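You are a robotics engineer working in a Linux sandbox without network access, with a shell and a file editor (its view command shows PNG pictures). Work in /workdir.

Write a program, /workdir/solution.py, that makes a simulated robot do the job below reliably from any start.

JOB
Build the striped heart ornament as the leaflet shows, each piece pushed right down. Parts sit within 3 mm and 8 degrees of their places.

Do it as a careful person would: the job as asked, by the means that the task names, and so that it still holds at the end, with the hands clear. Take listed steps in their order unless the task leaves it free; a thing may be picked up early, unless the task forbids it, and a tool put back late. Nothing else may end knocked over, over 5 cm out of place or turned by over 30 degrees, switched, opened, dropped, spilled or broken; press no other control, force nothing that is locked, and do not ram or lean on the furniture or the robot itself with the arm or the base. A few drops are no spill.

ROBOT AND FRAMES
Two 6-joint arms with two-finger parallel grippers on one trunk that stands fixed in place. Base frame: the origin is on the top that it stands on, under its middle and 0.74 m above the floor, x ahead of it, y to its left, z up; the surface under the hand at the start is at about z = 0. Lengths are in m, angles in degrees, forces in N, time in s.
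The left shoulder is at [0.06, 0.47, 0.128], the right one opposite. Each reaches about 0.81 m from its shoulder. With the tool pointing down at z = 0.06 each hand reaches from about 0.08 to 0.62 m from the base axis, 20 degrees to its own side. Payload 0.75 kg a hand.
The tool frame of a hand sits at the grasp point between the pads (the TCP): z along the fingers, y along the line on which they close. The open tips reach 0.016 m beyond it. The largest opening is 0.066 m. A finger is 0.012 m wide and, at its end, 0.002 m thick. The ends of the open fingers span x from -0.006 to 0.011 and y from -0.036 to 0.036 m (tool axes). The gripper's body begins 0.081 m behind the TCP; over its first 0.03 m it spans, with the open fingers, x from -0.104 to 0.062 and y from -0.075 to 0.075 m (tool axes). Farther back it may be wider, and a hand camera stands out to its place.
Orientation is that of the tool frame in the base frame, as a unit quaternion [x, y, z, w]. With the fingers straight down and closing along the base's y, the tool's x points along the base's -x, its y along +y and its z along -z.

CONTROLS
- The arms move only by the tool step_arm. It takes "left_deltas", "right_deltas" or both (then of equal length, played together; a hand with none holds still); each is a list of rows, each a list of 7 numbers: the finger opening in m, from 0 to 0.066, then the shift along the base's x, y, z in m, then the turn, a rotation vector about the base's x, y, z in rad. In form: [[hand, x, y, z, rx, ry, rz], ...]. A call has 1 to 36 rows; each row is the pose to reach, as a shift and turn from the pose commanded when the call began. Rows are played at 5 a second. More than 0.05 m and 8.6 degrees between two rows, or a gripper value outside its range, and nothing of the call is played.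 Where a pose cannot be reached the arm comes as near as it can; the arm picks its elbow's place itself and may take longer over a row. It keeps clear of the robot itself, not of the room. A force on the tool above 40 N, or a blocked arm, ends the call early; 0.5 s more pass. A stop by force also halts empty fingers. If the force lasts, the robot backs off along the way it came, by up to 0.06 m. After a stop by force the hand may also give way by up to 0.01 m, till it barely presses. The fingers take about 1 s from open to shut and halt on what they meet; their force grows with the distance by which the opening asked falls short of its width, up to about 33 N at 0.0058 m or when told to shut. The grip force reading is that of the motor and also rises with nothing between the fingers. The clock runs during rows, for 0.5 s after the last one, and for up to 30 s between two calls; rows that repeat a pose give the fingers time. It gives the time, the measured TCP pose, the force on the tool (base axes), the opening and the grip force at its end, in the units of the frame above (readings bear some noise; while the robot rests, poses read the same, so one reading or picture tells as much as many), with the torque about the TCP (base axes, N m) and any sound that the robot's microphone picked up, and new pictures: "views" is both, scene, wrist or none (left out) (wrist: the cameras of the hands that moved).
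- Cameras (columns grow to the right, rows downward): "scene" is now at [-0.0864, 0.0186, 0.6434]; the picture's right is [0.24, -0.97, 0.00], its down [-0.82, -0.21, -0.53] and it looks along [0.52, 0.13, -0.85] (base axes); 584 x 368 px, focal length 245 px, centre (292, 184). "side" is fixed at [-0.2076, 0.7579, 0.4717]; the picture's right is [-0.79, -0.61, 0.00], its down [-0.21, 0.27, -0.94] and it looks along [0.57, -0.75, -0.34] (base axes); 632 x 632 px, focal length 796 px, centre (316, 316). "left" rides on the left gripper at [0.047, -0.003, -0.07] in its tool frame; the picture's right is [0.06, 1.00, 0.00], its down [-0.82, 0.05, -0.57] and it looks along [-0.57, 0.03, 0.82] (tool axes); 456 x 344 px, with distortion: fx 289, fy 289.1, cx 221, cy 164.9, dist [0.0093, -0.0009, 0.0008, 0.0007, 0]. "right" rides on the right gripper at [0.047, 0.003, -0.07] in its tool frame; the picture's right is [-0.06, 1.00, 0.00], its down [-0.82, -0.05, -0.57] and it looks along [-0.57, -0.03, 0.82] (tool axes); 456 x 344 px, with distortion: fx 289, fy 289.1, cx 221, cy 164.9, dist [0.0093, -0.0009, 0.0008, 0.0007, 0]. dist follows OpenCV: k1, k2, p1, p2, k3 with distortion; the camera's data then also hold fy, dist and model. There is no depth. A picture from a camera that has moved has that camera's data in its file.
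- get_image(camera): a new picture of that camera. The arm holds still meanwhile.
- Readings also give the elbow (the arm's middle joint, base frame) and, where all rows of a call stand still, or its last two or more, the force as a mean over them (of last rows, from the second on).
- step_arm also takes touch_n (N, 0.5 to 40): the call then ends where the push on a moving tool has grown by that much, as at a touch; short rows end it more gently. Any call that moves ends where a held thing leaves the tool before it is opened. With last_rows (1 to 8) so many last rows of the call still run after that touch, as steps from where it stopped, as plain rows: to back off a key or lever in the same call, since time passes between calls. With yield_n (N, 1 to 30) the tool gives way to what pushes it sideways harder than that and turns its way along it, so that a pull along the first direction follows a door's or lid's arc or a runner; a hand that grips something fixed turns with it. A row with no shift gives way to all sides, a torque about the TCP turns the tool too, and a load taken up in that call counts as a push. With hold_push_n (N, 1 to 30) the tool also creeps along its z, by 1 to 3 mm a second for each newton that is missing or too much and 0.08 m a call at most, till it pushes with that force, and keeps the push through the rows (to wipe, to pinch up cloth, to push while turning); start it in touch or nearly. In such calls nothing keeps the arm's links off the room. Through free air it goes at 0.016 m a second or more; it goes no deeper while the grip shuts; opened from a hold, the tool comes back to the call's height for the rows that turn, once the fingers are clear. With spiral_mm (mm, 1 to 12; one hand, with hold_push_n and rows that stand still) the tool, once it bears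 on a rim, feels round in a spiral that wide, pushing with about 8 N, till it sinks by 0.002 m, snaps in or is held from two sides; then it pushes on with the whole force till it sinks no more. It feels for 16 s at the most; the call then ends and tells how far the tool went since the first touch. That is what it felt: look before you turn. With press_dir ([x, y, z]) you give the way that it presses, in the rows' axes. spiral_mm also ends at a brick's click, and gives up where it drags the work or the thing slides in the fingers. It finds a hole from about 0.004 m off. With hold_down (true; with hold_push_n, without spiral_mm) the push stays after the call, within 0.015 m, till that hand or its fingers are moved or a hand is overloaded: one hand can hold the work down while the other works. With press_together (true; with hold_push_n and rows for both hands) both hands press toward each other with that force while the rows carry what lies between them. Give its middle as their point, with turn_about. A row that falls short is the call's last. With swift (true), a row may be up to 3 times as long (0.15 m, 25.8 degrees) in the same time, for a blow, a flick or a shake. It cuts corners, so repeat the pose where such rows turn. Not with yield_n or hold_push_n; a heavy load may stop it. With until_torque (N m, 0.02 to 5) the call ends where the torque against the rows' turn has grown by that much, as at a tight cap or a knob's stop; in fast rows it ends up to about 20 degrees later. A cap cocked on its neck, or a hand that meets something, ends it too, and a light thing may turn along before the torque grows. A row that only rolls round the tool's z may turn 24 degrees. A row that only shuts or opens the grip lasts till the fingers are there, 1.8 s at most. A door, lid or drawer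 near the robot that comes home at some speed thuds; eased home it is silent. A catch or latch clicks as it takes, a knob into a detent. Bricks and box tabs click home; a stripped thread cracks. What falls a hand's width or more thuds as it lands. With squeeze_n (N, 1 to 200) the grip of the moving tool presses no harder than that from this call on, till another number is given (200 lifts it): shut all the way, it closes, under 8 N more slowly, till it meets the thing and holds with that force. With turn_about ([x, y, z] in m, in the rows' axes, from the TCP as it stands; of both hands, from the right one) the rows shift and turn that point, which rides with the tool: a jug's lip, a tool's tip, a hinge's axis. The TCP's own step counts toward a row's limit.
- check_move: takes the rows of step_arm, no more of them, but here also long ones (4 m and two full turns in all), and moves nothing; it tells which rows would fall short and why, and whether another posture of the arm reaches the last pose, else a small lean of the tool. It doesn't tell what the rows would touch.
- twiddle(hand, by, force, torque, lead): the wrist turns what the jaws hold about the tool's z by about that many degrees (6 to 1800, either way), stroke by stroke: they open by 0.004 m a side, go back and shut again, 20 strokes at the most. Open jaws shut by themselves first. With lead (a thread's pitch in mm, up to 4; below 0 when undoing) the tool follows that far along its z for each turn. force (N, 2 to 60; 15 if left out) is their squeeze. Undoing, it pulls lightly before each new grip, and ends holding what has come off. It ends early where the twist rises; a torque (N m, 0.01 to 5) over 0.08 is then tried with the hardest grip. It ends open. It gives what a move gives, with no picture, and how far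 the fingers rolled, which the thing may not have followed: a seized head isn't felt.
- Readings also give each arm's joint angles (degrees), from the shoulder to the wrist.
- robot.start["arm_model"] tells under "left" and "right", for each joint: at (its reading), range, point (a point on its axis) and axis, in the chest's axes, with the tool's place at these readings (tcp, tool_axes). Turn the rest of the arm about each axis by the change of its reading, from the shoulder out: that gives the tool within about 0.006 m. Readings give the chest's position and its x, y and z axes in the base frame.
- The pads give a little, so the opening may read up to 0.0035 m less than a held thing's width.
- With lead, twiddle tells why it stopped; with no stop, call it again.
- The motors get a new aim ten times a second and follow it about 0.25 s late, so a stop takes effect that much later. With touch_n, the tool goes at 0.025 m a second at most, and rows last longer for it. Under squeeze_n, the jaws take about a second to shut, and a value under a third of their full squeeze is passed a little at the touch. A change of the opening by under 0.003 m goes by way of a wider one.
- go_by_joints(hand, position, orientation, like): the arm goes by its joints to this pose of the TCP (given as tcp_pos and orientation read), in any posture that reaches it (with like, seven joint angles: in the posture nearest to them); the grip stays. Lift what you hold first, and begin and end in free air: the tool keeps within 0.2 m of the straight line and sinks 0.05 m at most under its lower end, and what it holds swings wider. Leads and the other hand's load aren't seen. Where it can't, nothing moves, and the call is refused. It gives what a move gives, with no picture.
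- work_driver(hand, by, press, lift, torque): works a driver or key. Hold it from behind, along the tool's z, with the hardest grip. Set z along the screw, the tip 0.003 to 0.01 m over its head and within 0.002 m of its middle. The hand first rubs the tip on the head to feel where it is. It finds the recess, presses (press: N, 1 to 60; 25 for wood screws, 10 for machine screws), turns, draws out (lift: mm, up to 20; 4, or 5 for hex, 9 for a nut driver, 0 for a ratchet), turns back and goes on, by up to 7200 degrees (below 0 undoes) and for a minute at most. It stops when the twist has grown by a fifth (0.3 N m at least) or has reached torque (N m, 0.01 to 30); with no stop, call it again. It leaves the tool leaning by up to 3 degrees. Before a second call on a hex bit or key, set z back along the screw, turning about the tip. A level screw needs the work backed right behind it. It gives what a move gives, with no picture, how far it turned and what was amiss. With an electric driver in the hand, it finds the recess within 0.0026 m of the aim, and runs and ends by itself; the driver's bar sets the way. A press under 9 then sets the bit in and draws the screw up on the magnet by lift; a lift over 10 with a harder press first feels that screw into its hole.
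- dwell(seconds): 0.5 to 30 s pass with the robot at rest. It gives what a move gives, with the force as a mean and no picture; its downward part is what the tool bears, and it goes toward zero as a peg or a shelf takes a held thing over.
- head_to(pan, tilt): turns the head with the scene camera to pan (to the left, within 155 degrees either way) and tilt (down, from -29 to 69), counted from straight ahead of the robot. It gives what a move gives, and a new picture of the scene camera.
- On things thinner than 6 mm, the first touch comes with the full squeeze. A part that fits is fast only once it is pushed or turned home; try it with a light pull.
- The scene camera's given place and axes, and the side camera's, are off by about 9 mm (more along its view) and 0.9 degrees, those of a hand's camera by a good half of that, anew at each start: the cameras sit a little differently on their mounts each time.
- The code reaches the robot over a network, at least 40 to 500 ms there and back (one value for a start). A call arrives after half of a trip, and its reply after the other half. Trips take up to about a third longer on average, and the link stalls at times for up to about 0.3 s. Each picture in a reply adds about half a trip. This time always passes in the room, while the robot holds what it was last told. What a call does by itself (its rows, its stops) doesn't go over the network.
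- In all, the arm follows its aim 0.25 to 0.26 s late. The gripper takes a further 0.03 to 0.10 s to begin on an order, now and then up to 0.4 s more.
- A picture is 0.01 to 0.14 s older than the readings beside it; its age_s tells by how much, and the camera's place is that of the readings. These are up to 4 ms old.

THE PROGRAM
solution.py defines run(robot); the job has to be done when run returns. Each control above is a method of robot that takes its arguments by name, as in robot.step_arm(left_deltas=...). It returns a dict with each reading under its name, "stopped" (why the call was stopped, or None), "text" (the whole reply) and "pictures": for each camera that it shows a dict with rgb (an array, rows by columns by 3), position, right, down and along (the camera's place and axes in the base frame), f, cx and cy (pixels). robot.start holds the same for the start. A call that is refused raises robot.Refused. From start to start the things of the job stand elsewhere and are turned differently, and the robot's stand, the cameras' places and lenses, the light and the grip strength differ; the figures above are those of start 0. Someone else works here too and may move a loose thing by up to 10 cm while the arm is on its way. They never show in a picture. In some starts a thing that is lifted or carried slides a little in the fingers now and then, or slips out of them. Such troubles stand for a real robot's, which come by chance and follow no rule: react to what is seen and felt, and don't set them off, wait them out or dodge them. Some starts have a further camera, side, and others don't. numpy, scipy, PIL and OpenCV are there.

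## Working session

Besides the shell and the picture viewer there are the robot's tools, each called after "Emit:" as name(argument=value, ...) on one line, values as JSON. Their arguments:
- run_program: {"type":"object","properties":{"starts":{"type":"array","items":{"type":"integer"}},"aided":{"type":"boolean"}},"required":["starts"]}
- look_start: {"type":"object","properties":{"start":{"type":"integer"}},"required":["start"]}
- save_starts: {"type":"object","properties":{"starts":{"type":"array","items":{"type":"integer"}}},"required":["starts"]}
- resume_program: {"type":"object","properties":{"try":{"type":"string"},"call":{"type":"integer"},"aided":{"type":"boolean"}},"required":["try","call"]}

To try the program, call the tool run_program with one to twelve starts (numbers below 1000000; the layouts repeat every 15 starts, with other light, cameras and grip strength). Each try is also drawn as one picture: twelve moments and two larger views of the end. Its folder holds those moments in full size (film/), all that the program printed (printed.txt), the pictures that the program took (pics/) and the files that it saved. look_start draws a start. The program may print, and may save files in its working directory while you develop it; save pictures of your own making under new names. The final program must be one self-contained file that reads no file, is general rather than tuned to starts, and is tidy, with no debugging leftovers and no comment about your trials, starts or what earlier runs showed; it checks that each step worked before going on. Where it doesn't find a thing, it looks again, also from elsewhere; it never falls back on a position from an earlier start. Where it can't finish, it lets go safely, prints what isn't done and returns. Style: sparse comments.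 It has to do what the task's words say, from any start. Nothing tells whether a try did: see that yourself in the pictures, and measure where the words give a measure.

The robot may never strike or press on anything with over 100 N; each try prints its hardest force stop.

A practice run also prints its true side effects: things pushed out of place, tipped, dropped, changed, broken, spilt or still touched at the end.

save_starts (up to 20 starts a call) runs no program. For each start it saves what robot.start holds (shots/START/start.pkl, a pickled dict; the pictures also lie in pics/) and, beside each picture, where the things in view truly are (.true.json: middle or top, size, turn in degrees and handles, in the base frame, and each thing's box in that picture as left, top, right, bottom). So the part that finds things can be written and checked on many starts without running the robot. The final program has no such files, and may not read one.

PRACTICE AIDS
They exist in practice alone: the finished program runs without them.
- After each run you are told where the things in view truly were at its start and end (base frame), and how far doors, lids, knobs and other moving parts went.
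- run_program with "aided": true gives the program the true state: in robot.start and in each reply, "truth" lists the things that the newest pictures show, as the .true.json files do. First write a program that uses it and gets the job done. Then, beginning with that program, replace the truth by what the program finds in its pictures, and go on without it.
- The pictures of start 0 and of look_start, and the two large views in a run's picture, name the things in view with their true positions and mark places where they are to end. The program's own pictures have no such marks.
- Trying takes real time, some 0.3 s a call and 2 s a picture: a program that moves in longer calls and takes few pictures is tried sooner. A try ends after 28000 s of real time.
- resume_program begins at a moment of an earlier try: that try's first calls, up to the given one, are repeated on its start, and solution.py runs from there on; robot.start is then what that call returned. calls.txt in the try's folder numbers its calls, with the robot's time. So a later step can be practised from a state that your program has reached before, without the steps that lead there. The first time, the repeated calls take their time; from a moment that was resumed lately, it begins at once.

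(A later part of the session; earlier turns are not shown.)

Emit:
run_program(starts=[108,109,110,111,112,113,114,115])

```text
start 108: the program ran to its end; ended at 1088 s after 441 calls; force stops 0; side effects: none; picture: runs/031_start108/film.png
truly, at the start (base frame, m): square dowel middle [0.255, 0.18, 0.09], turned -90.0 degrees; wooden spool middle [0.258, -0.225, 0.026], turned 163.0 degrees; purple heart slat middle [0.26, -0.295, 0.021], turned -66.0 degrees; blue heart slat middle [0.346, 0.182, 0.021], turned 23.0 degrees; white heart slat middle [0.399, -0.154, 0.021], turned 13.0 degrees; teal heart slat middle [0.41, 0.356, 0.021], turned -166.0 degrees; pink heart slat middle [0.221, 0.047, 0.027], turned 84.0 degrees; red heart lobe middle [0.253, 0.286, 0.029], turned 134.0 degrees; red heart lobe middle [0.422, -0.034, 0.029], turned -16.0 degrees; cast oval base middle [0.31, 0.035, 0.025], turned -90.0 degrees; heart project board middle [0.35, 0.035, 0.015], turned -90.0 degrees; striped ornament leaflet middle [0.596, 0.035, 0.133], turned -90.0 degrees; tea towel middle [0.357, -0.45, 0.021], its own corners [[0.471, -0.361, 0.014], [0.468, -0.447, 0.01], [0.261, -0.543, 0.001], [0.388, -0.409, 0.046]], 21% lying open
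truly, at the end (base frame, m): square dowel middle [0.31, 0.035, 0.1], turned 0.0 degrees; wooden spool middle [0.31, 0.036, 0.058], turned 70.0 degrees; purple heart slat middle [0.31, 0.035, 0.086], turned 90.0 degrees; blue heart slat middle [0.311, 0.035, 0.109], turned 90.0 degrees; white heart slat middle [0.311, 0.035, 0.132], turned 90.0 degrees; teal heart slat middle [0.31, 0.035, 0.155], turned -90.0 degrees; pink heart slat middle [0.311, 0.034, 0.184], turned 90.0 degrees; red heart lobe middle [0.311, 0.077, 0.21], turned -90.0 degrees; red heart lobe middle [0.31, -0.008, 0.21], turned -90.0 degrees; tea towel middle [0.357, -0.45, 0.021], its own corners [[0.471, -0.361, 0.014], [0.468, -0.447, 0.01], [0.261, -0.543, 0.001], [0.388, -0.409, 0.046]], 21% lying open; blue sock middle [0.349, 0.495, 0.004], its own corners (two of the hem, then the upper outer ends) [[0.208, 0.533, 0.005], [0.341, 0.43, 0.005], [0.501, 0.502, 0.006], [0.474, 0.552, 0.007]], the middle of its top edge [0.32, 0.5, 0.001], 100% lying open; blue sock middle [0.349, 0.59, 0.004], its own corners (two of the hem, then the upper outer ends) [[0.208, 0.628, 0.005], [0.341, 0.525, 0.005], [0.501, 0.597, 0.006], [0.474, 0.647, 0.007]], the middle of its top edge [0.32, 0.595, 0.001], 100% lying open; art brush middle [0.632, 0.584, 0.126], turned -152.0 degrees; art brush middle [0.632, 0.602, 0.126], turned 160.0 degrees; art brush middle [0.643, 0.577, 0.125], turned -155.0 degrees; art brush middle [0.639, 0.611, 0.126], turned 128.0 degrees

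start 109: the program ran to its end; ended at 856 s after 390 calls; force stops 0; side effects: none; picture: runs/031_start109/film.png
truly, at the start (base frame, m): square dowel middle [0.255, 0.18, 0.09], turned -90.0 degrees; wooden spool middle [0.44, 0.06, 0.026], turned 95.0 degrees; purple heart slat middle [0.217, -0.025, 0.021], turned -80.0 degrees; blue heart slat middle [0.333, 0.198, 0.021], turned 7.0 degrees; white heart slat middle [0.417, -0.171, 0.021], turned 40.0 degrees; teal heart slat middle [0.445, 0.31, 0.021], turned -156.0 degrees; pink heart slat middle [0.297, -0.307, 0.027], turned -16.0 degrees; red heart lobe middle [0.326, 0.338, 0.029], turned 84.0 degrees; red heart lobe middle [0.135, -0.133, 0.02], turned 37.0 degrees; cast oval base middle [0.31, 0.035, 0.025], turned -90.0 degrees; heart project board middle [0.35, 0.035, 0.015], turned -90.0 degrees; striped ornament leaflet middle [0.596, 0.035, 0.133], turned -90.0 degrees; tea towel middle [0.357, -0.45, 0.021], its own corners [[0.47, -0.361, 0.014], [0.467, -0.447, 0.01], [0.261, -0.543, 0.001], [0.388, -0.409, 0.046]], 21% lying open
truly, at the end (base frame, m): square dowel middle [0.31, 0.034, 0.1], turned 90.0 degrees; wooden spool middle [0.31, 0.034, 0.058], turned 177.0 degrees; purple heart slat middle [0.31, 0.034, 0.086], turned -90.0 degrees; blue heart slat middle [0.31, 0.034, 0.109], turned 90.0 degrees; white heart slat middle [0.31, 0.034, 0.132], turned -90.0 degrees; teal heart slat middle [0.311, 0.034, 0.155], turned 90.0 degrees; pink heart slat middle [0.31, 0.034, 0.184], turned 89.0 degrees; red heart lobe middle [0.31, 0.076, 0.21], turned -92.0 degrees; red heart lobe middle [0.309, -0.009, 0.21], turned -90.0 degrees; blue sock middle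 [0.349, 0.495, 0.004], its own corners (two of the hem, then the upper outer ends) [[0.208, 0.532, 0.005], [0.341, 0.429, 0.005], [0.501, 0.502, 0.006], [0.474, 0.552, 0.007]], the middle of its top edge [0.321, 0.5, 0.001], 100% lying open; tea towel middle [0.357, -0.45, 0.021], its own corners [[0.47, -0.361, 0.014], [0.467, -0.447, 0.01], [0.261, -0.543, 0.001], [0.388, -0.409, 0.046]], 21% lying open; blue sock middle [0.349, 0.59, 0.004], its own corners (two of the hem, then the upper outer ends) [[0.208, 0.627, 0.005], [0.341, 0.524, 0.005], [0.501, 0.597, 0.006], [0.474, 0.647, 0.007]], the middle of its top edge [0.321, 0.595, 0.001], 100% lying open; art brush middle [0.633, 0.584, 0.126], turned -152.0 degrees; art brush middle [0.632, 0.602, 0.126], turned 160.0 degrees; art brush middle [0.643, 0.576, 0.125], turned -155.0 degrees; tall glass middle [0.652, 0.594, 0.075], turned 110.0 degrees

start 110: the program ran to its end; ended at 818 s after 374 calls; force stops 0; side effects: none; picture: runs/031_start110/film.png
truly, at the start (base frame, m): square dowel middle [0.255, 0.18, 0.09], turned -90.0 degrees; wooden spool middle [0.458, -0.078, 0.026], turned 114.0 degrees; purple heart slat middle [0.367, -0.281, 0.021], turned 84.0 degrees; blue heart slat middle [0.351, 0.369, 0.021], turned -34.0 degrees; white heart slat middle [0.377, -0.192, 0.021], turned 0.0 degrees; teal heart slat middle [0.396, 0.263, 0.021], turned 173.0 degrees; pink heart slat middle [0.228, -0.243, 0.027], turned 92.0 degrees; red heart lobe middle [0.215, 0.247, 0.029], turned -37.0 degrees; red heart lobe middle [0.181, 0.126, 0.026], turned 153.0 degrees; cast oval base middle [0.31, 0.035, 0.025], turned -90.0 degrees; heart project board middle [0.35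, 0.035, 0.015], turned -90.0 degrees; striped ornament leaflet middle [0.596, 0.035, 0.133], turned -90.0 degrees; tea towel middle [0.357, -0.45, 0.021], its own corners [[0.471, -0.361, 0.014], [0.468, -0.447, 0.01], [0.261, -0.543, 0.001], [0.388, -0.409, 0.046]], 21% lying open
truly, at the end (base frame, m): square dowel middle [0.31, 0.036, 0.1], turned -90.0 degrees; wooden spool middle [0.31, 0.035, 0.058], turned 113.0 degrees; purple heart slat middle [0.31, 0.036, 0.086], turned -90.0 degrees; blue heart slat middle [0.31, 0.036, 0.109], turned 90.0 degrees; white heart slat middle [0.31, 0.036, 0.132], turned 90.0 degrees; teal heart slat middle [0.31, 0.036, 0.155], turned 90.0 degrees; pink heart slat middle [0.309, 0.037, 0.184], turned -90.0 degrees; red heart lobe middle [0.309, 0.079, 0.21], turned 90.0 degrees; red heart lobe middle [0.309, -0.006, 0.21], turned 90.0 degrees; blue sock middle [0.349, 0.495, 0.004], its own corners (two of the hem, then the upper outer ends) [[0.208, 0.533, 0.005], [0.341, 0.43, 0.005], [0.501, 0.502, 0.006], [0.474, 0.552, 0.007]], the middle of its top edge [0.32, 0.5, 0.001], 100% lying open; tea towel middle [0.357, -0.45, 0.021], its own corners [[0.471, -0.361, 0.014], [0.468, -0.447, 0.01], [0.261, -0.543, 0.001], [0.388, -0.409, 0.046]], 21% lying open; blue sock middle [0.349, 0.59, 0.004], its own corners (two of the hem, then the upper outer ends) [[0.208, 0.628, 0.005], [0.341, 0.525, 0.005], [0.501, 0.597, 0.006], [0.474, 0.647, 0.007]], the middle of its top edge [0.32, 0.595, 0.001], 100% lying open; art brush middle [0.632, 0.584, 0.126], turned -152.0 degrees; art brush middle [0.632, 0.602, 0.126], turned 160.0 degrees; art brush middle [0.643, 0.577, 0.125], turned -155.0 degrees; art brush middle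 [0.639, 0.611, 0.126], turned 128.0 degrees

start 111: the program ran to its end; ended at 930 s after 383 calls; force stops 0; side effects: none; picture: runs/031_start111/film.png
truly, at the start (base frame, m): square dowel middle [0.255, 0.18, 0.09], turned -90.0 degrees; wooden spool middle [0.337, 0.171, 0.026], turned -90.0 degrees; purple heart slat middle [0.256, -0.227, 0.021], turned -8.0 degrees; blue heart slat middle [0.394, 0.244, 0.021], turned 77.0 degrees; white heart slat middle [0.36, -0.086, 0.021], turned -178.0 degrees; teal heart slat middle [0.454, 0.165, 0.021], turned 80.0 degrees; pink heart slat middle [0.157, -0.147, 0.023], turned 8.0 degrees; red heart lobe middle [0.197, 0.32, 0.029], turned -166.0 degrees; red heart lobe middle [0.45, -0.159, 0.029], turned 127.0 degrees; cast oval base middle [0.31, 0.035, 0.025], turned -90.0 degrees; heart project board middle [0.35, 0.035, 0.015], turned -90.0 degrees; striped ornament leaflet middle [0.596, 0.035, 0.133], turned -90.0 degrees; tea towel middle [0.357, -0.45, 0.021], its own corners [[0.47, -0.361, 0.014], [0.467, -0.447, 0.01], [0.261, -0.543, 0.001], [0.388, -0.409, 0.046]], 21% lying open
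truly, at the end (base frame, m): square dowel middle [0.31, 0.035, 0.1], turned 90.0 degrees; wooden spool middle [0.31, 0.035, 0.058], turned -89.0 degrees; purple heart slat middle [0.31, 0.035, 0.086], turned -90.0 degrees; blue heart slat middle [0.31, 0.035, 0.109], turned -90.0 degrees; white heart slat middle [0.31, 0.035, 0.132], turned 90.0 degrees; teal heart slat middle [0.31, 0.035, 0.155], turned -90.0 degrees; pink heart slat middle [0.309, 0.035, 0.184], turned -90.0 degrees; red heart lobe middle [0.309, -0.008, 0.21], turned -91.0 degrees; red heart lobe middle [0.31, 0.077, 0.21], turned 90.0 degrees; tea towel middle [0.357, -0.45, 0.021], its own corners [[0.47, -0.361, 0.014], [0.467, -0.447, 0.01], [0.261, -0.543, 0.001], [0.388, -0.409, 0.046]], 21% lying open; blue sock middle [0.349, 0.495, 0.004], its own corners (two of the hem, then the upper outer ends) [[0.208, 0.532, 0.005], [0.341, 0.429, 0.005], [0.501, 0.502, 0.006], [0.474, 0.552, 0.007]], the middle of its top edge [0.321, 0.5, 0.001], 100% lying open; blue sock middle [0.349, 0.59, 0.004], its own corners (two of the hem, then the upper outer ends) [[0.208, 0.627, 0.005], [0.341, 0.524, 0.005], [0.501, 0.597, 0.006], [0.474, 0.647, 0.007]], the middle of its top edge [0.321, 0.595, 0.001], 100% lying open; art brush middle [0.633, 0.584, 0.126], turned -152.0 degrees; art brush middle [0.632, 0.602, 0.126], turned 160.0 degrees; art brush middle [0.643, 0.576, 0.125], turned -155.0 degrees; art brush middle [0.639, 0.611, 0.126], turned 128.0 degrees

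start 112: the program ran to its end; ended at 842 s after 377 calls; force stops 0; side effects: none; picture: runs/031_start112/film.png
truly, at the start (base frame, m): square dowel middle [0.255, 0.18, 0.09], turned -90.0 degrees; wooden spool middle [0.223, -0.06, 0.026], turned 86.0 degrees; purple heart slat middle [0.162, -0.126, 0.012], turned 9.0 degrees; blue heart slat middle [0.374, 0.188, 0.021], turned -28.0 degrees; white heart slat middle [0.403, -0.309, 0.021], turned -26.0 degrees; teal heart slat middle [0.13, 0.205, 0.012], turned -78.0 degrees; pink heart slat middle [0.33, -0.201, 0.027], turned 24.0 degrees; red heart lobe middle [0.433, 0.288, 0.029], turned -61.0 degrees; red heart lobe middle [0.445, -0.035, 0.029], turned 87.0 degrees; cast oval base middle [0.31, 0.035, 0.025], turned -90.0 degrees; heart project board middle [0.35, 0.035, 0.015], turned -90.0 degrees; tea towel middle [0.357, -0.45, 0.021], its own corners [[0.47, -0.361, 0.014], [0.467, -0.447, 0.01], [0.261, -0.543, 0.001], [0.388, -0.409, 0.046]], 21% lying open; striped ornament leaflet middle [0.596, 0.035, 0.133], turned -90.0 degrees
truly, at the end (base frame, m): square dowel middle [0.31, 0.035, 0.1], turned 0.0 degrees; wooden spool middle [0.31, 0.035, 0.058], turned 67.0 degrees; purple heart slat middle [0.31, 0.035, 0.086], turned -90.0 degrees; blue heart slat middle [0.31, 0.035, 0.109], turned -90.0 degrees; white heart slat middle [0.309, 0.035, 0.132], turned 90.0 degrees; teal heart slat middle [0.31, 0.034, 0.155], turned 90.0 degrees; pink heart slat middle [0.31, 0.034, 0.184], turned -90.0 degrees; red heart lobe middle [0.31, 0.076, 0.21], turned 90.0 degrees; red heart lobe middle [0.31, -0.008, 0.21], turned 91.0 degrees; tea towel middle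 [0.357, -0.45, 0.021], its own corners [[0.47, -0.361, 0.014], [0.467, -0.447, 0.01], [0.261, -0.543, 0.001], [0.388, -0.409, 0.046]], 21% lying open; blue sock middle [0.349, 0.495, 0.004], its own corners (two of the hem, then the upper outer ends) [[0.208, 0.532, 0.005], [0.341, 0.429, 0.005], [0.501, 0.502, 0.006], [0.474, 0.552, 0.007]], the middle of its top edge [0.321, 0.5, 0.001], 100% lying open; blue sock middle [0.349, 0.59, 0.004], its own corners (two of the hem, then the upper outer ends) [[0.208, 0.627, 0.005], [0.341, 0.524, 0.005], [0.501, 0.597, 0.006], [0.474, 0.647, 0.007]], the middle of its top edge [0.321, 0.595, 0.001], 100% lying open; art brush middle [0.633, 0.584, 0.126], turned -152.0 degrees; art brush middle [0.632, 0.602, 0.126], turned 160.0 degrees; art brush middle [0.643, 0.576, 0.125], turned -155.0 degrees; art brush middle [0.639, 0.611, 0.126], turned 128.0 degrees

start 113: the program ran to its end; ended at 961 s after 438 calls; force stops 0; side effects: none; picture: runs/031_start113/film.png
truly, at the start (base frame, m): square dowel middle [0.255, 0.18, 0.09], turned -90.0 degrees; wooden spool middle [0.306, 0.195, 0.026], turned 32.0 degrees; purple heart slat middle [0.437, -0.016, 0.021], turned 144.0 degrees; blue heart slat middle [0.273, 0.266, 0.021], turned 163.0 degrees; white heart slat middle [0.172, -0.082, 0.017], turned 62.0 degrees; teal heart slat middle [0.457, 0.345, 0.021], turned 119.0 degrees; pink heart slat middle [0.264, -0.249, 0.027], turned 178.0 degrees; red heart lobe middle [0.41, 0.124, 0.029], turned 114.0 degrees; red heart lobe middle [0.184, 0.172, 0.027], turned -154.0 degrees; cast oval base middle [0.31, 0.035, 0.025], turned -90.0 degrees; heart project board middle [0.35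, 0.035, 0.015], turned -90.0 degrees; striped ornament leaflet middle [0.596, 0.035, 0.133], turned -90.0 degrees; tea towel middle [0.357, -0.45, 0.021], its own corners [[0.47, -0.361, 0.014], [0.467, -0.447, 0.01], [0.261, -0.543, 0.001], [0.388, -0.409, 0.046]], 21% lying open; blue sock middle [0.349, 0.495, 0.004], its own corners (two of the hem, then the upper outer ends) [[0.208, 0.532, 0.005], [0.341, 0.429, 0.005], [0.501, 0.502, 0.006], [0.474, 0.552, 0.007]], the middle of its top edge [0.321, 0.5, 0.001], 100% lying open
truly, at the end (base frame, m): square dowel middle [0.31, 0.035, 0.1], turned 90.0 degrees; wooden spool middle [0.31, 0.035, 0.058], turned -158.0 degrees; purple heart slat middle [0.31, 0.035, 0.086], turned 90.0 degrees; blue heart slat middle [0.31, 0.035, 0.109], turned -90.0 degrees; white heart slat middle [0.31, 0.035, 0.132], turned 90.0 degrees; teal heart slat middle [0.31, 0.035, 0.155], turned 89.0 degrees; pink heart slat middle [0.31, 0.034, 0.184], turned 90.0 degrees; red heart lobe middle [0.31, 0.076, 0.21], turned 90.0 degrees; red heart lobe middle [0.31, -0.008, 0.21], turned 90.0 degrees; tea towel middle [0.357, -0.45, 0.021], its own corners [[0.47, -0.361, 0.014], [0.467, -0.447, 0.01], [0.261, -0.543, 0.001], [0.388, -0.409, 0.046]], 21% lying open; blue sock middle [0.349, 0.495, 0.004], its own corners (two of the hem, then the upper outer ends) [[0.208, 0.532, 0.005], [0.341, 0.429, 0.005], [0.501, 0.502, 0.006], [0.474, 0.552, 0.007]], the middle of its top edge [0.321, 0.5, 0.001], 100% lying open; blue sock middle [0.349, 0.59, 0.004], its own corners (two of the hem, then the upper outer ends) [[0.208, 0.627, 0.005], [0.341, 0.524, 0.005], [0.501, 0.597, 0.006], [0.474, 0.647, 0.007]], the middle of its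 top edge [0.321, 0.595, 0.001], 100% lying open; art brush middle [0.633, 0.584, 0.126], turned -152.0 degrees; art brush middle [0.632, 0.602, 0.126], turned 160.0 degrees; art brush middle [0.643, 0.576, 0.125], turned -155.0 degrees; art brush middle [0.639, 0.611, 0.126], turned 128.0 degrees

start 114: the program ran to its end; ended at 946 s after 380 calls; force stops 0; side effects: none; picture: runs/031_start114/film.png
truly, at the start (base frame, m): square dowel middle [0.255, 0.18, 0.09], turned -90.0 degrees; wooden spool middle [0.452, 0.039, 0.026], turned -32.0 degrees; purple heart slat middle [0.443, -0.071, 0.021], turned 166.0 degrees; blue heart slat middle [0.344, 0.323, 0.021], turned 82.0 degrees; white heart slat middle [0.482, -0.254, 0.021], turned 8.0 degrees; teal heart slat middle [0.448, 0.172, 0.021], turned 110.0 degrees; pink heart slat middle [0.35, -0.166, 0.027], turned -77.0 degrees; red heart lobe middle [0.243, 0.312, 0.029], turned -17.0 degrees; red heart lobe middle [0.237, -0.214, 0.029], turned 97.0 degrees; cast oval base middle [0.31, 0.035, 0.025], turned -90.0 degrees; heart project board middle [0.35, 0.035, 0.015], turned -90.0 degrees; striped ornament leaflet middle [0.596, 0.035, 0.133], turned -90.0 degrees; tea towel middle [0.357, -0.45, 0.021], its own corners [[0.47, -0.361, 0.014], [0.467, -0.447, 0.01], [0.261, -0.543, 0.001], [0.388, -0.409, 0.046]], 21% lying open
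truly, at the end (base frame, m): square dowel middle [0.31, 0.035, 0.1], turned 0.0 degrees; wooden spool middle [0.31, 0.035, 0.058], turned -116.0 degrees; purple heart slat middle [0.31, 0.035, 0.086], turned -90.0 degrees; blue heart slat middle [0.31, 0.035, 0.109], turned -90.0 degrees; white heart slat middle [0.31, 0.035, 0.132], turned 90.0 degrees; teal heart slat middle [0.309, 0.035, 0.155], turned 90.0 degrees; pink heart slat middle [0.309, 0.034, 0.184], turned -90.0 degrees; red heart lobe middle [0.31, 0.077, 0.21], turned 90.0 degrees; red heart lobe middle [0.31, -0.008, 0.21], turned -91.0 degrees; tea towel middle [0.357, -0.45, 0.021], its own corners [[0.47, -0.361, 0.014], [0.467, -0.447, 0.01], [0.261, -0.543, 0.001], [0.388, -0.409, 0.046]], 21% lying open; blue sock middle [0.349, 0.495, 0.004], its own corners (two of the hem, then the upper outer ends) [[0.208, 0.532, 0.005], [0.341, 0.429, 0.005], [0.501, 0.502, 0.006], [0.474, 0.552, 0.007]], the middle of its top edge [0.321, 0.5, 0.001], 100% lying open; blue sock middle [0.349, 0.59, 0.004], its own corners (two of the hem, then the upper outer ends) [[0.208, 0.627, 0.005], [0.341, 0.524, 0.005], [0.501, 0.597, 0.006], [0.474, 0.647, 0.007]], the middle of its top edge [0.321, 0.595, 0.001], 100% lying open; art brush middle [0.633, 0.584, 0.126], turned -152.0 degrees; art brush middle [0.632, 0.602, 0.126], turned 160.0 degrees; art brush middle [0.643, 0.576, 0.125], turned -155.0 degrees; art brush middle [0.639, 0.611, 0.126], turned 128.0 degrees

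start 115: the program ran to its end; ended at 1065 s after 446 calls; force stops 0; side effects: none; picture: runs/031_start115/film.png
truly, at the start (base frame, m): square dowel middle [0.255, 0.08, 0.09], turned -90.0 degrees; wooden spool middle [0.36, -0.208, 0.026], turned 60.0 degrees; purple heart slat middle [0.462, -0.286, 0.021], turned 80.0 degrees; blue heart slat middle [0.217, 0.153, 0.021], turned 37.0 degrees; white heart slat middle [0.167, -0.125, 0.011], turned -93.0 degrees; teal heart slat middle [0.448, 0.207, 0.021], turned 86.0 degrees; pink heart slat middle [0.332, -0.285, 0.027], turned -21.0 degrees; red heart lobe middle [0.298, 0.267, 0.029], turned -119.0 degrees; red heart lobe middle [0.446, -0.072, 0.029], turned -90.0 degrees; cast oval base middle [0.31, -0.065, 0.025], turned -90.0 degrees; heart project board middle [0.35, -0.065, 0.015], turned -90.0 degrees; striped ornament leaflet middle [0.596, -0.065, 0.133], turned -90.0 degrees; tea towel middle [0.357, -0.55, 0.021], its own corners [[0.471, -0.461, 0.014], [0.468, -0.547, 0.01], [0.261, -0.643, 0.001], [0.388, -0.509, 0.046]], 21% lying open
truly, at the end (base frame, m): square dowel middle [0.31, -0.064, 0.1], turned 180.0 degrees; wooden spool middle [0.31, -0.065, 0.058], turned 67.0 degrees; purple heart slat middle [0.31, -0.064, 0.086], turned -90.0 degrees; blue heart slat middle [0.31, -0.064, 0.109], turned 89.0 degrees; white heart slat middle [0.31, -0.064, 0.132], turned -91.0 degrees; teal heart slat middle [0.31, -0.064, 0.155], turned -90.0 degrees; pink heart slat middle [0.309, -0.063, 0.184], turned 90.0 degrees; red heart lobe middle [0.31, -0.021, 0.21], turned 90.0 degrees; red heart lobe middle [0.309, -0.105, 0.21], turned -90.0 degrees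; tea towel middle [0.357, -0.55, 0.021], its own corners [[0.471, -0.461, 0.014], [0.468, -0.547, 0.01], [0.261, -0.643, 0.001], [0.388, -0.509, 0.046]], 21% lying open; blue sock middle [0.349, 0.49, 0.004], its own corners (two of the hem, then the upper outer ends) [[0.208, 0.528, 0.005], [0.341, 0.425, 0.005], [0.501, 0.497, 0.006], [0.474, 0.547, 0.007]], the middle of its top edge [0.32, 0.495, 0.001], 100% lying open; blue sock middle [0.349, 0.395, 0.004], its own corners (two of the hem, then the upper outer ends) [[0.208, 0.433, 0.005], [0.341, 0.33, 0.005], [0.501, 0.402, 0.006], [0.474, 0.452, 0.007]], the middle of its top edge [0.321, 0.4, 0.001], 100% lying open; art brush middle [0.632, 0.502, 0.126], turned 160.0 degrees; art brush middle [0.632, 0.484, 0.126], turned -152.0 degrees; art brush middle [0.639, 0.511, 0.126], turned 128.0 degrees; art brush middle [0.643, 0.477, 0.125], turned -155.0 degrees
```

```bash
cd /workdir; for d in runs/031_*; do echo == $d; grep -h "SETBACK\|push_down\|CRASH" $d/log.txt | cut -c1-200; cat $d/printed.txt | tail -3; done
```

```text
== runs/031_start108
== runs/031_start109
== runs/031_start110
== runs/031_start111
== runs/031_start112
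352 == push_down r1 t=1305
== runs/031_start113
223 SETBACK the white slat is not where it was
415 == push_down r1 t=1587
== runs/031_start114
== runs/031_start115
294 SETBACK the pink slat slipped out of the fingers
426 == push_down r1 t=1799
```

View /workdir/runs/031_start115/film.png

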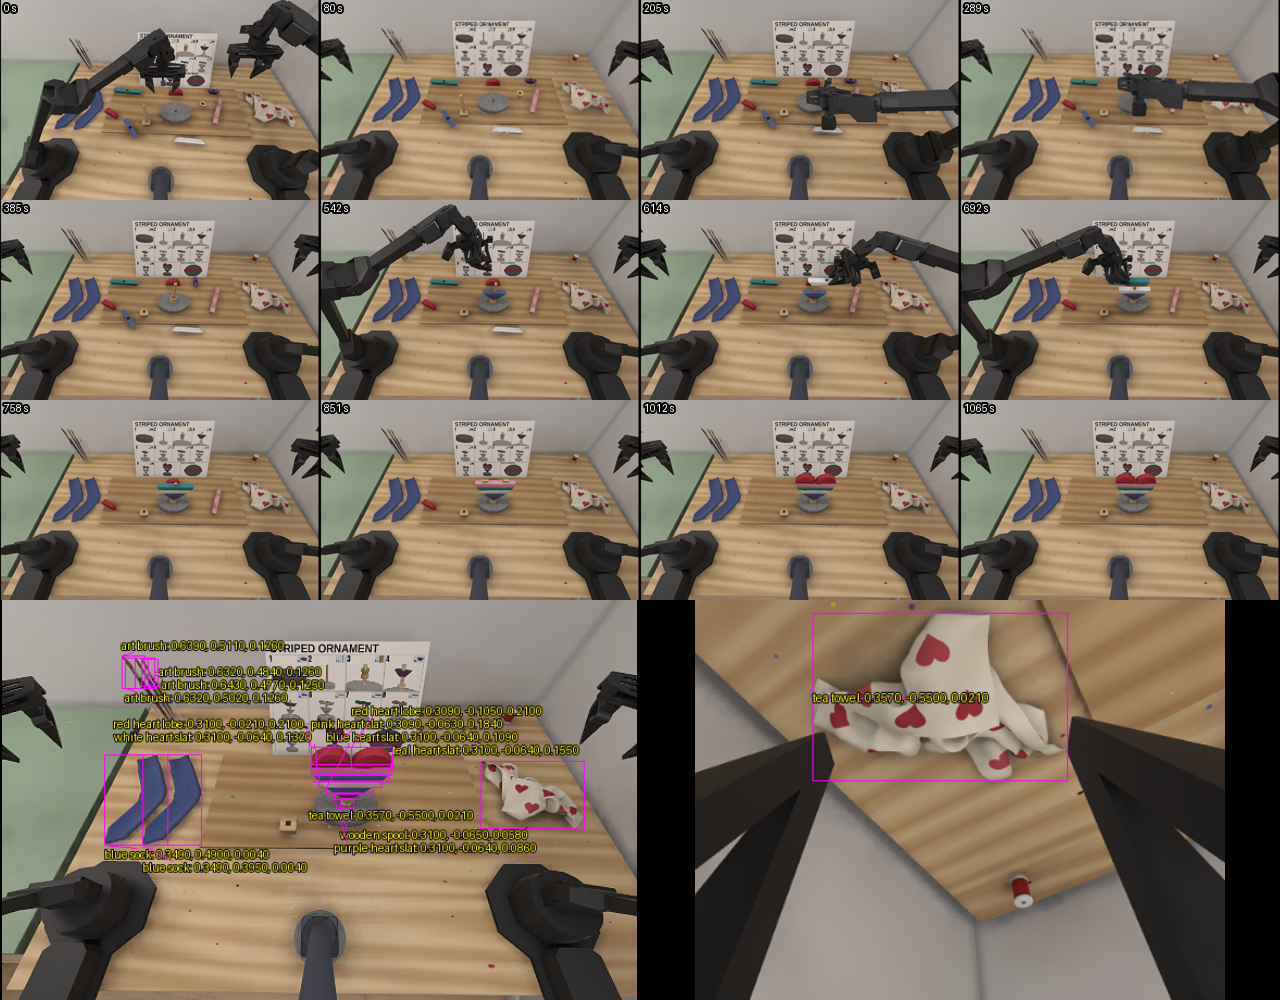

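```bash
cd /workdir && cat src/i_job.py
```

```text
# ---------------------------------------------------------------- building

GRIPPED = spread(2, 0.4, 2, 0.6, 3, 0.6)
CREEP = spread(0.3, 0.05, 0.3, 0.1, 0.4, 0.1)
UNCHECKED = spread(0.7, 0.7, 1, 0.7, 0.7, 2)
AIMS = np.array([[0, 0, 0], [0, 0, 0], [1.3, 0, 0], [-1.3, 0, 0], [0, 1.3, 0], [0, -1.3, 0]]) * MM
EASING = np.array([[0.4], [0.8], [1], [1]])
WIGGLE = np.r_[oval(1, 1, -1, 8), oval(1, -1, -1, 8), oval(0, 0, -1, 3)]
TOLERANCE = 2 * MM


class Builder(Scout):
    def planner(self, piece):
        return Planner(self.world, piece, self.base, self.board)

    def sight(self, piece, views):
        """Follows a piece that is about to be gripped, or was just let go."""
        sighting, expected = self.watch(views)[piece], piece.pose
        if sighting.count > 20 and quality(sighting) < LIKELY:
            if quality(self.world.choose(views, piece, [expected], LOOSE)) < LIKELY + 0.1:
                piece.pose = expected
                if not piece.hand:
                    self.world.lose(piece)
                    raise Setback(f"the {piece.name} is not where it was")

    def approach(self, piece, hand, twin, grip, opening, way):
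        """Comes in to a grip by the shifts of the way, from the last to the first."""
        arms, world, (near, far) = self.arms, self.world, way

        def target(step):
            return shift(*step) @ world.pose(piece) @ twin @ grip.pose

        world.loosen(piece, 0.2 * LOOSE)
        planned = target(far)
        views = arms.travel(hand, planned, opening=opening)
        for step in ((near + far) / 2, near, near / 3, 0 * near, 0 * near, 0 * near):
            self.sight(piece, views)
            if distance(planned, target(far)) > 0.012 or angle_between(planned, target(far)) > 12:
                raise Setback(f"the {piece.name} has shifted")
            views = arms.straight(hand, target(step), step=0.01 if step.any() else 0.004)
            if distance(world.tool(hand), target(0 * near)) < 2 * MM:
                break

    def grasp(self, piece, hand, twin, grip, opening, way):
        arms, world = self.arms, self.world
        self.approach(piece, hand, twin, grip, opening, way)
        grasp = inv(world.pose(piece) @ twin) @ world.tool(hand)
        arms.grip(hand, 0)
        if not -6 * MM < world.readings[hand].opening - grip.width < 3 * MM:
            arms.grip(hand, opening)
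            if not piece.hand:
                world.lose(piece)
            arms.straight(hand, *[shift(*step) @ world.tool(hand) for step in way], views="none")
            raise Setback(f"the fingers missed the {piece.name}")
        # the fingers centre and square the piece
        slide = twist_of(inv(grip.pose @ PAD) @ grasp @ PAD) * [1, 0, 1, 0, 1, 0]
        piece.gripped, piece.width = PAD @ inv(grip.pose @ PAD @ nudge(slide)), grip.width
        self.hold(piece, hand, piece.gripped, GRIPPED)

    def give(self, piece, deviations):
        """How a held piece may move, and about what. The camera looks along the dowel and cannot judge that way."""
        pad = inv(piece.pose) @ PAD
        return (deviations * [1, 1, 0.1, 1, 1, 1], shift(*pad[:3, 3])) if piece is self.dowel else (deviations, pad)

    def hold(self, piece, hand, pose, deviations):
        piece.pose = pose
        self.world.put(piece, pose, *self.give(piece, deviations), hand)

    def feel(self, piece, views, shaken=False):
        """Follows the piece in the hand, which may have slid."""
        world = self.world
        world.loosen(piece, *self.give(piece, 0.5 * GRIPPED if shaken else CREEP))
        if quality(self.watch(views)[piece]) < SURE + (0.2 if shaken else 0.1) and self.clearance(piece) > MM:
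            views = views if len(views) > 1 else views + self.arms.picture("scene")
            poses = [piece.gripped] + world.slides(views, piece, piece.gripped)
            world.choose(views, piece, poses, *self.give(piece, GRIPPED), favour=0.05)

    def clearance(self, piece):
        """How far the piece is above the mouth of its support."""
        seat = self.seat_under(piece, self.world.pose(piece))
        return np.inf if seat is None else self.height(piece) - (self.base.pose @ seat)[2, 3] - piece.stroke

    def drag_out(self, piece):
        drag = self.planner(piece).drag()
        if not drag:
            piece.lost = piece.lifts % 4 == 1
            raise Setback(f"the {piece.name} cannot be gripped where it lies")
        plan, pull = drag
        self.arms.park(OTHER[plan.hand])
        self.approach(piece, *plan)
        pressing = shift(z=-8 * MM) @ self.world.tool(plan.hand)
        piece.pose, piece.lost = shift(*pull) @ piece.pose, True
        onward = [shift(*pull + step) @ pressing for step in (0, *plan.way)]
        self.arms.straight(plan.hand, pressing, pressing, *onward, step=0.006, views="none")

    def pick(self, piece):
        _, plan = self.planner(piece).pick(LIFT - min(self.clearance(piece), 0))
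        piece.lifts += 1
        if plan is None:
            return self.drag_out(piece)
        self.arms.park(OTHER[plan.hand])
        self.grasp(piece, *plan)
        piece.origin, tool = self.world.pose(piece), self.world.tool(plan.hand)
        self.arms.rise(plan.hand, plan.way[0][2] + 0.01, "none")
        self.feel(piece, self.arms.straight(plan.hand, shift(*plan.way[1]) @ tool), shaken=True)

    def carry(self, piece, *poses, head=False):
        views = self.arms.travel(piece.hand, *[pose @ inv(piece.pose) for pose in poses])
        self.feel(piece, views + (self.arms.picture("scene") if head else []), shaken=True)

    def bring(self, piece, pose):
        self.feel(piece, self.arms.straight(piece.hand, pose @ inv(piece.pose)))

    def let_go(self, piece, opening):
        hand = piece.hand
        self.world.put(piece, self.world.pose(piece), 0.4 * LOOSE)
        self.arms.grip(hand, opening)

    def set_down(self, piece, pose, opening, way):
        hand, (near, far) = piece.hand, way
        self.carry(piece, shift(*far) @ pose)
        for step in (near, near / 3):
            self.bring(piece, shift(*step) @ pose)
        self.press(piece, pose[2, 3] - 0.012, 3 * MM)
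        self.let_go(piece, opening)
        self.sight(piece, self.arms.straight(hand, *[shift(*step) @ self.world.tool(hand) for step in way]))

    def hand_over(self, piece, meeting):
        giver, taker, width = piece.hand, OTHER[piece.hand], piece.width
        self.carry(piece, meeting.place)
        self.bring(piece, meeting.place)
        back = -(meeting.place @ meeting.twin @ meeting.grip.pose)[:3, 2]
        self.grasp(piece, taker, meeting.twin, meeting.grip, meeting.grip.width + PLAY, (0.035 * back, 0.09 * back))
        self.arms.grip(giver, width + 0.012)
        self.arms.straight(giver, self.world.tool(giver) @ shift(z=-0.07), views="none")
        self.arms.park(giver)
        self.feel(piece, self.arms.picture(taker), shaken=True)

    def height(self, piece):
        return self.world.pose(piece)[2, 3]

    def press(self, piece, lowest, push=5 * MM):
        """Lowers the held piece till the soft arm lags by the push, eases off, and tells whether it was stopped."""
        lag = 0
        while lag < push and self.height(piece) > lowest:
            before = self.height(piece)
            self.arms.rise(piece.hand, -3 * MM)
            sunk = before - self.height(piece)
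            lag = lag + 3 * MM - sunk if sunk < 2 * MM else 0
        if lag >= push:
            self.feel(piece, self.arms.rise(piece.hand, lag))
        return lag >= push

    def mouth(self, piece, seat):
        """The piece's pose as it meets its support."""
        return piece.support.pose @ shift(z=piece.stroke) @ inv(piece.support.seat) @ seat

    def enter(self, piece, seat, aim):
        """Steers the piece down onto its support and a little way on; tells whether it went on."""
        def sole():
            return apply(self.world.pose(piece), piece.sole)

        def miss():
            return apply(self.mouth(piece, seat), piece.sole + aim) - sole()

        for height in (0.022, 0.014):
            self.bring(piece, shift(z=height) @ self.mouth(piece, seat))
        for height in (0.009, 0.006, 0.0045, 0.0035, 0.003, 0.003, 0.003):
            self.feel(piece, self.arms.steer(piece.hand, sole(), EASING * np.r_[miss()[:2], min(miss()[2] + height, 0)]))
            if angle_between(self.world.pose(piece), self.mouth(piece, seat)) > 5:
                return False
            if miss()[2] > -6 * MM and norm(miss()[:2]) < 0.6 * MM:
                break
        for radius in (2 * MM, 3.5 * MM, 0):
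            if not self.press(piece, self.mouth(piece, seat)[2, 3] - 6.5 * MM):
                self.feel(piece, self.arms.picture(piece.hand))
                break
            if radius:
                self.arms.steer(piece.hand, sole(), WIGGLE * [radius, radius, 4 * MM])
        return miss()[2] > 5 * MM

    def slide_home(self, piece, seat):
        hand, home = piece.hand, self.base.pose @ seat
        while self.height(piece) - home[2, 3] > 7 * MM:
            before = self.height(piece) - home[2, 3]
            left = max(before - 0.02, 4 * MM)
            self.arms.straight(hand, shift(z=left) @ home @ inv(piece.pose), step=0.004)
            if self.height(piece) - home[2, 3] > (before + left) / 2 + MM:
                break
        self.press(piece, home[2, 3] - 0.012)
        return self.height(piece) - home[2, 3] < np.clip(piece.stroke - 8 * MM, 4.5 * MM, 14 * MM)

    def count_in(self, piece, seat):
        piece.seat = seat
        if piece is self.dowel:
            piece.pose = self.base.pose @ seat
        self.unsettle()

    def release(self, piece, seat):
        """Lets go of a seated piece; a top piece first pulls the stack upright, as the dowel has play."""
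        hand, home = piece.hand, self.base.pose @ seat
        for _ in range(5 if piece in self.pieces[-3:] else 0):
            offset = (home - self.world.pose(piece))[:3, 3] * [1, 1, 0]
            if norm(offset) < 0.7 * MM:
                break
            self.world.see(self.arms.steer(hand, self.world.pose(piece)[:3, 3], EASING * offset))
        self.let_go(piece, piece.width + PLAY)
        self.count_in(piece, seat)
        self.arms.rise(hand, piece.stroke + 0.03, "none")

    def insert(self, piece, goal):
        arms, world, hand = self.arms, self.world, piece.hand
        held, piece.gripped = piece.pose @ inv(goal.twin), piece.gripped @ inv(goal.twin)
        self.hold(piece, hand, held, 0.5 * GRIPPED)
        above = shift(z=0.035) @ self.mouth(piece, goal.seat)
        tool = above @ inv(piece.pose)
        back, aside = -unit(tool[:3, 2] * [1, 1, 0]), tool[:3, 1] * -np.sign(tool[0, 1])
        self.carry(piece, shift(*0.035 * (back + aside)) @ above, above, head=True)
        for aim in AIMS:
            if angle_between(piece.pose, held) > 6 or distance(piece.pose, held) > 8 * MM:
                return
            self.bring(piece, above)
            entered = self.enter(piece, goal.seat, aim)
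            self.unsettle()
            if entered and self.slide_home(piece, goal.seat):
                break
            self.withdraw(piece)
        else:
            raise Setback(f"the {piece.name} does not go on")
        self.release(piece, goal.seat)
        views = arms.travel(hand, shift(*0.02 * back) @ shift(z=0.04 - 0.7 * piece.sole[2]) @ tool, world.tool(hand))
        if quality(self.watch(views + arms.picture("scene"))[piece]) < 0.45:
            self.count_out(piece)

    def withdraw(self, piece):
        """Lifts a held piece straight off its support, if it is on it."""
        for _ in range(3):
            if self.clearance(piece) < 0.012:
                self.arms.rise(piece.hand, 0.04 - self.clearance(piece), "none")
        self.feel(piece, self.arms.picture(piece.hand) + self.arms.picture("scene"), shaken=True)

    def fetch(self, piece, *later):
        self.review(piece)
        seat = self.seat_under(piece, piece.pose)
        if seat is not None and distance(piece.pose, self.base.pose @ seat) < 4 * MM and any(
                angle_between(piece.pose @ twin, self.base.pose @ seat) < 16 for twin in piece.shape.twins):
            self.count_in(piece, seat)
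            self.push_down(piece)
        else:
            self.pick(next(filter(self.hemmed_in, later), piece))

    def hemmed_in(self, piece):
        """Whether a piece had better be moved now, as the ornament will come to stand in the way of it."""
        if piece.accessible or piece.pose is None or piece.lifts > 1 or distance(piece.pose, self.base.pose) > 0.22:
            return False
        planner = self.planner(piece)
        later, _ = planner.when_due.pick()
        piece.accessible = later < 14
        now, plan = (np.inf, None) if piece.accessible else planner.pick()
        return now + 4 < later and planner.spot(plan.hand, plan.grip, piece.shape.rests[:1]) is not None

    def deliver(self, piece):
        self.arms.park(OTHER[piece.hand])
        planner, grip = self.planner(piece), Grip(inv(piece.pose), piece.width)
        goal, balked, piece.balked = planner.goal(piece.hand, grip, margin=0), piece.balked, False
        if goal.cost < 16 * piece.lifts and planner.when_due is planner and not balked:
            try:
                return self.insert(piece, goal)
            except Setback:
                piece.balked = bool(piece.hand)
                raise
        spot = planner.spot(piece.hand, grip, piece.shape.rests[:1] if piece is not self.dowel else [])
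        meeting = None if spot else planner.meeting(piece.hand, grip)[1]
        if meeting:
            return self.hand_over(piece, meeting)
        spot = spot or planner.spot(piece.hand, grip, piece.shape.rests[piece is self.dowel:])
        if spot:
            piece.detours += 1
            return self.set_down(piece, *spot)
        piece.lifts += 1
        raise Setback(f"no better grip on the {piece.name} is to be had")

    def push_down(self, piece):
        """Takes hold of a piece on its seat again, to press and centre it."""
        seat, piece.seat = piece.seat, None
        _, plan = self.planner(piece).pick(LIFT + piece.stroke)
        piece.seat = seat
        if plan:
            self.arms.park(OTHER[plan.hand])
            piece.seat = None
            self.grasp(piece, *plan)
            self.feel(piece, self.arms.picture(plan.hand))
            self.press(piece, (self.base.pose @ seat)[2, 3] - 0.012)
            self.release(piece, seat)

    def inspect(self):
        """How far each piece is from its place, as both hands see it."""
        middle = apply(self.base.pose, np.array([0, 0, 0.11]))
        self.unsettle(UNCHECKED)
        views = [view for hand in HANDS for view in self.close_views(middle, 0.32, 0.55, [hand])] + self.overview()
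        self.unsettle(UNCHECKED)
        sightings = self.world.see(views)
        for lobe in self.pieces[-2:]:
            if quality(sightings[lobe]) < LIKELY:
                self.count_out(lobe)
        return {piece: distance(piece.pose, self.base.pose @ piece.seat) for piece in self.pieces}

    def recover(self):
        for hand in HANDS:
            if not self.arms.held(hand):
                if not self.arms.opening[hand]:
                    self.arms.grip(hand, max(self.world.readings[hand].opening + 0.012, 0.03))
                if self.world.tool(hand)[2, 3] < 0.1:
                    self.arms.back_out(hand)
        for piece in filter(None, map(self.arms.held, HANDS)):
            self.withdraw(piece)

    def build(self):
        """Works till the ornament is whole or patience runs out; returns what is not done."""
        setbacks, touch_ups, troubled = 0, 0, False
        while setbacks < 30 and max(piece.lifts for piece in self.pieces) < 12:
            waiting = sorted((piece for piece in self.pieces if piece.seat is None), key=lambda piece: not piece.hand)
            try:
                if troubled:
                    self.recover()
                troubled = False
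                if self.board.pose is None:
                    self.survey()
                elif self.base.lost:
                    self.find_base()
                elif waiting and waiting[0].hand:
                    self.deliver(waiting[0])
                elif waiting:
                    self.fetch(*waiting)
                else:
                    errors = self.inspect()
                    if max(errors.values()) < TOLERANCE or touch_ups == 4:
                        return [f"the {piece.name} is {error / MM:.0f} mm off"
                                for piece, error in errors.items() if error > 3 * MM]
                    touch_ups += 1
                    self.push_down(max(self.pieces[-2:], key=errors.get))
            except Setback:
                setbacks, troubled = setbacks + 1, True
        missing = [f"the {piece.name} is not in place" for piece in self.pieces if piece.seat is None]
        return missing or ["the ornament could not be checked"]

    def clear_away(self, hand):
        piece = self.arms.held(hand)
        if piece:
            self.withdraw(piece)
            rests = piece.shape.rests[piece is self.dowel:]
            spot = self.planner(piece).spot(hand, Grip(inv(piece.pose), piece.width), rests)
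            if spot:
                self.set_down(piece, *spot)
            else:
                self.arms.park(hand)
                self.press(piece, 0, 3 * MM)
                self.let_go(piece, WIDE)
        self.arms.park(hand)


def run(robot):
    builder = Builder(robot)
    for fault in builder.build():
        print("Not done:", fault)
    for hand in HANDS * 2:
        try:
            builder.clear_away(hand)
        except Setback as reason:
            print(f"The {hand} hand is not clear: {reason}")
```

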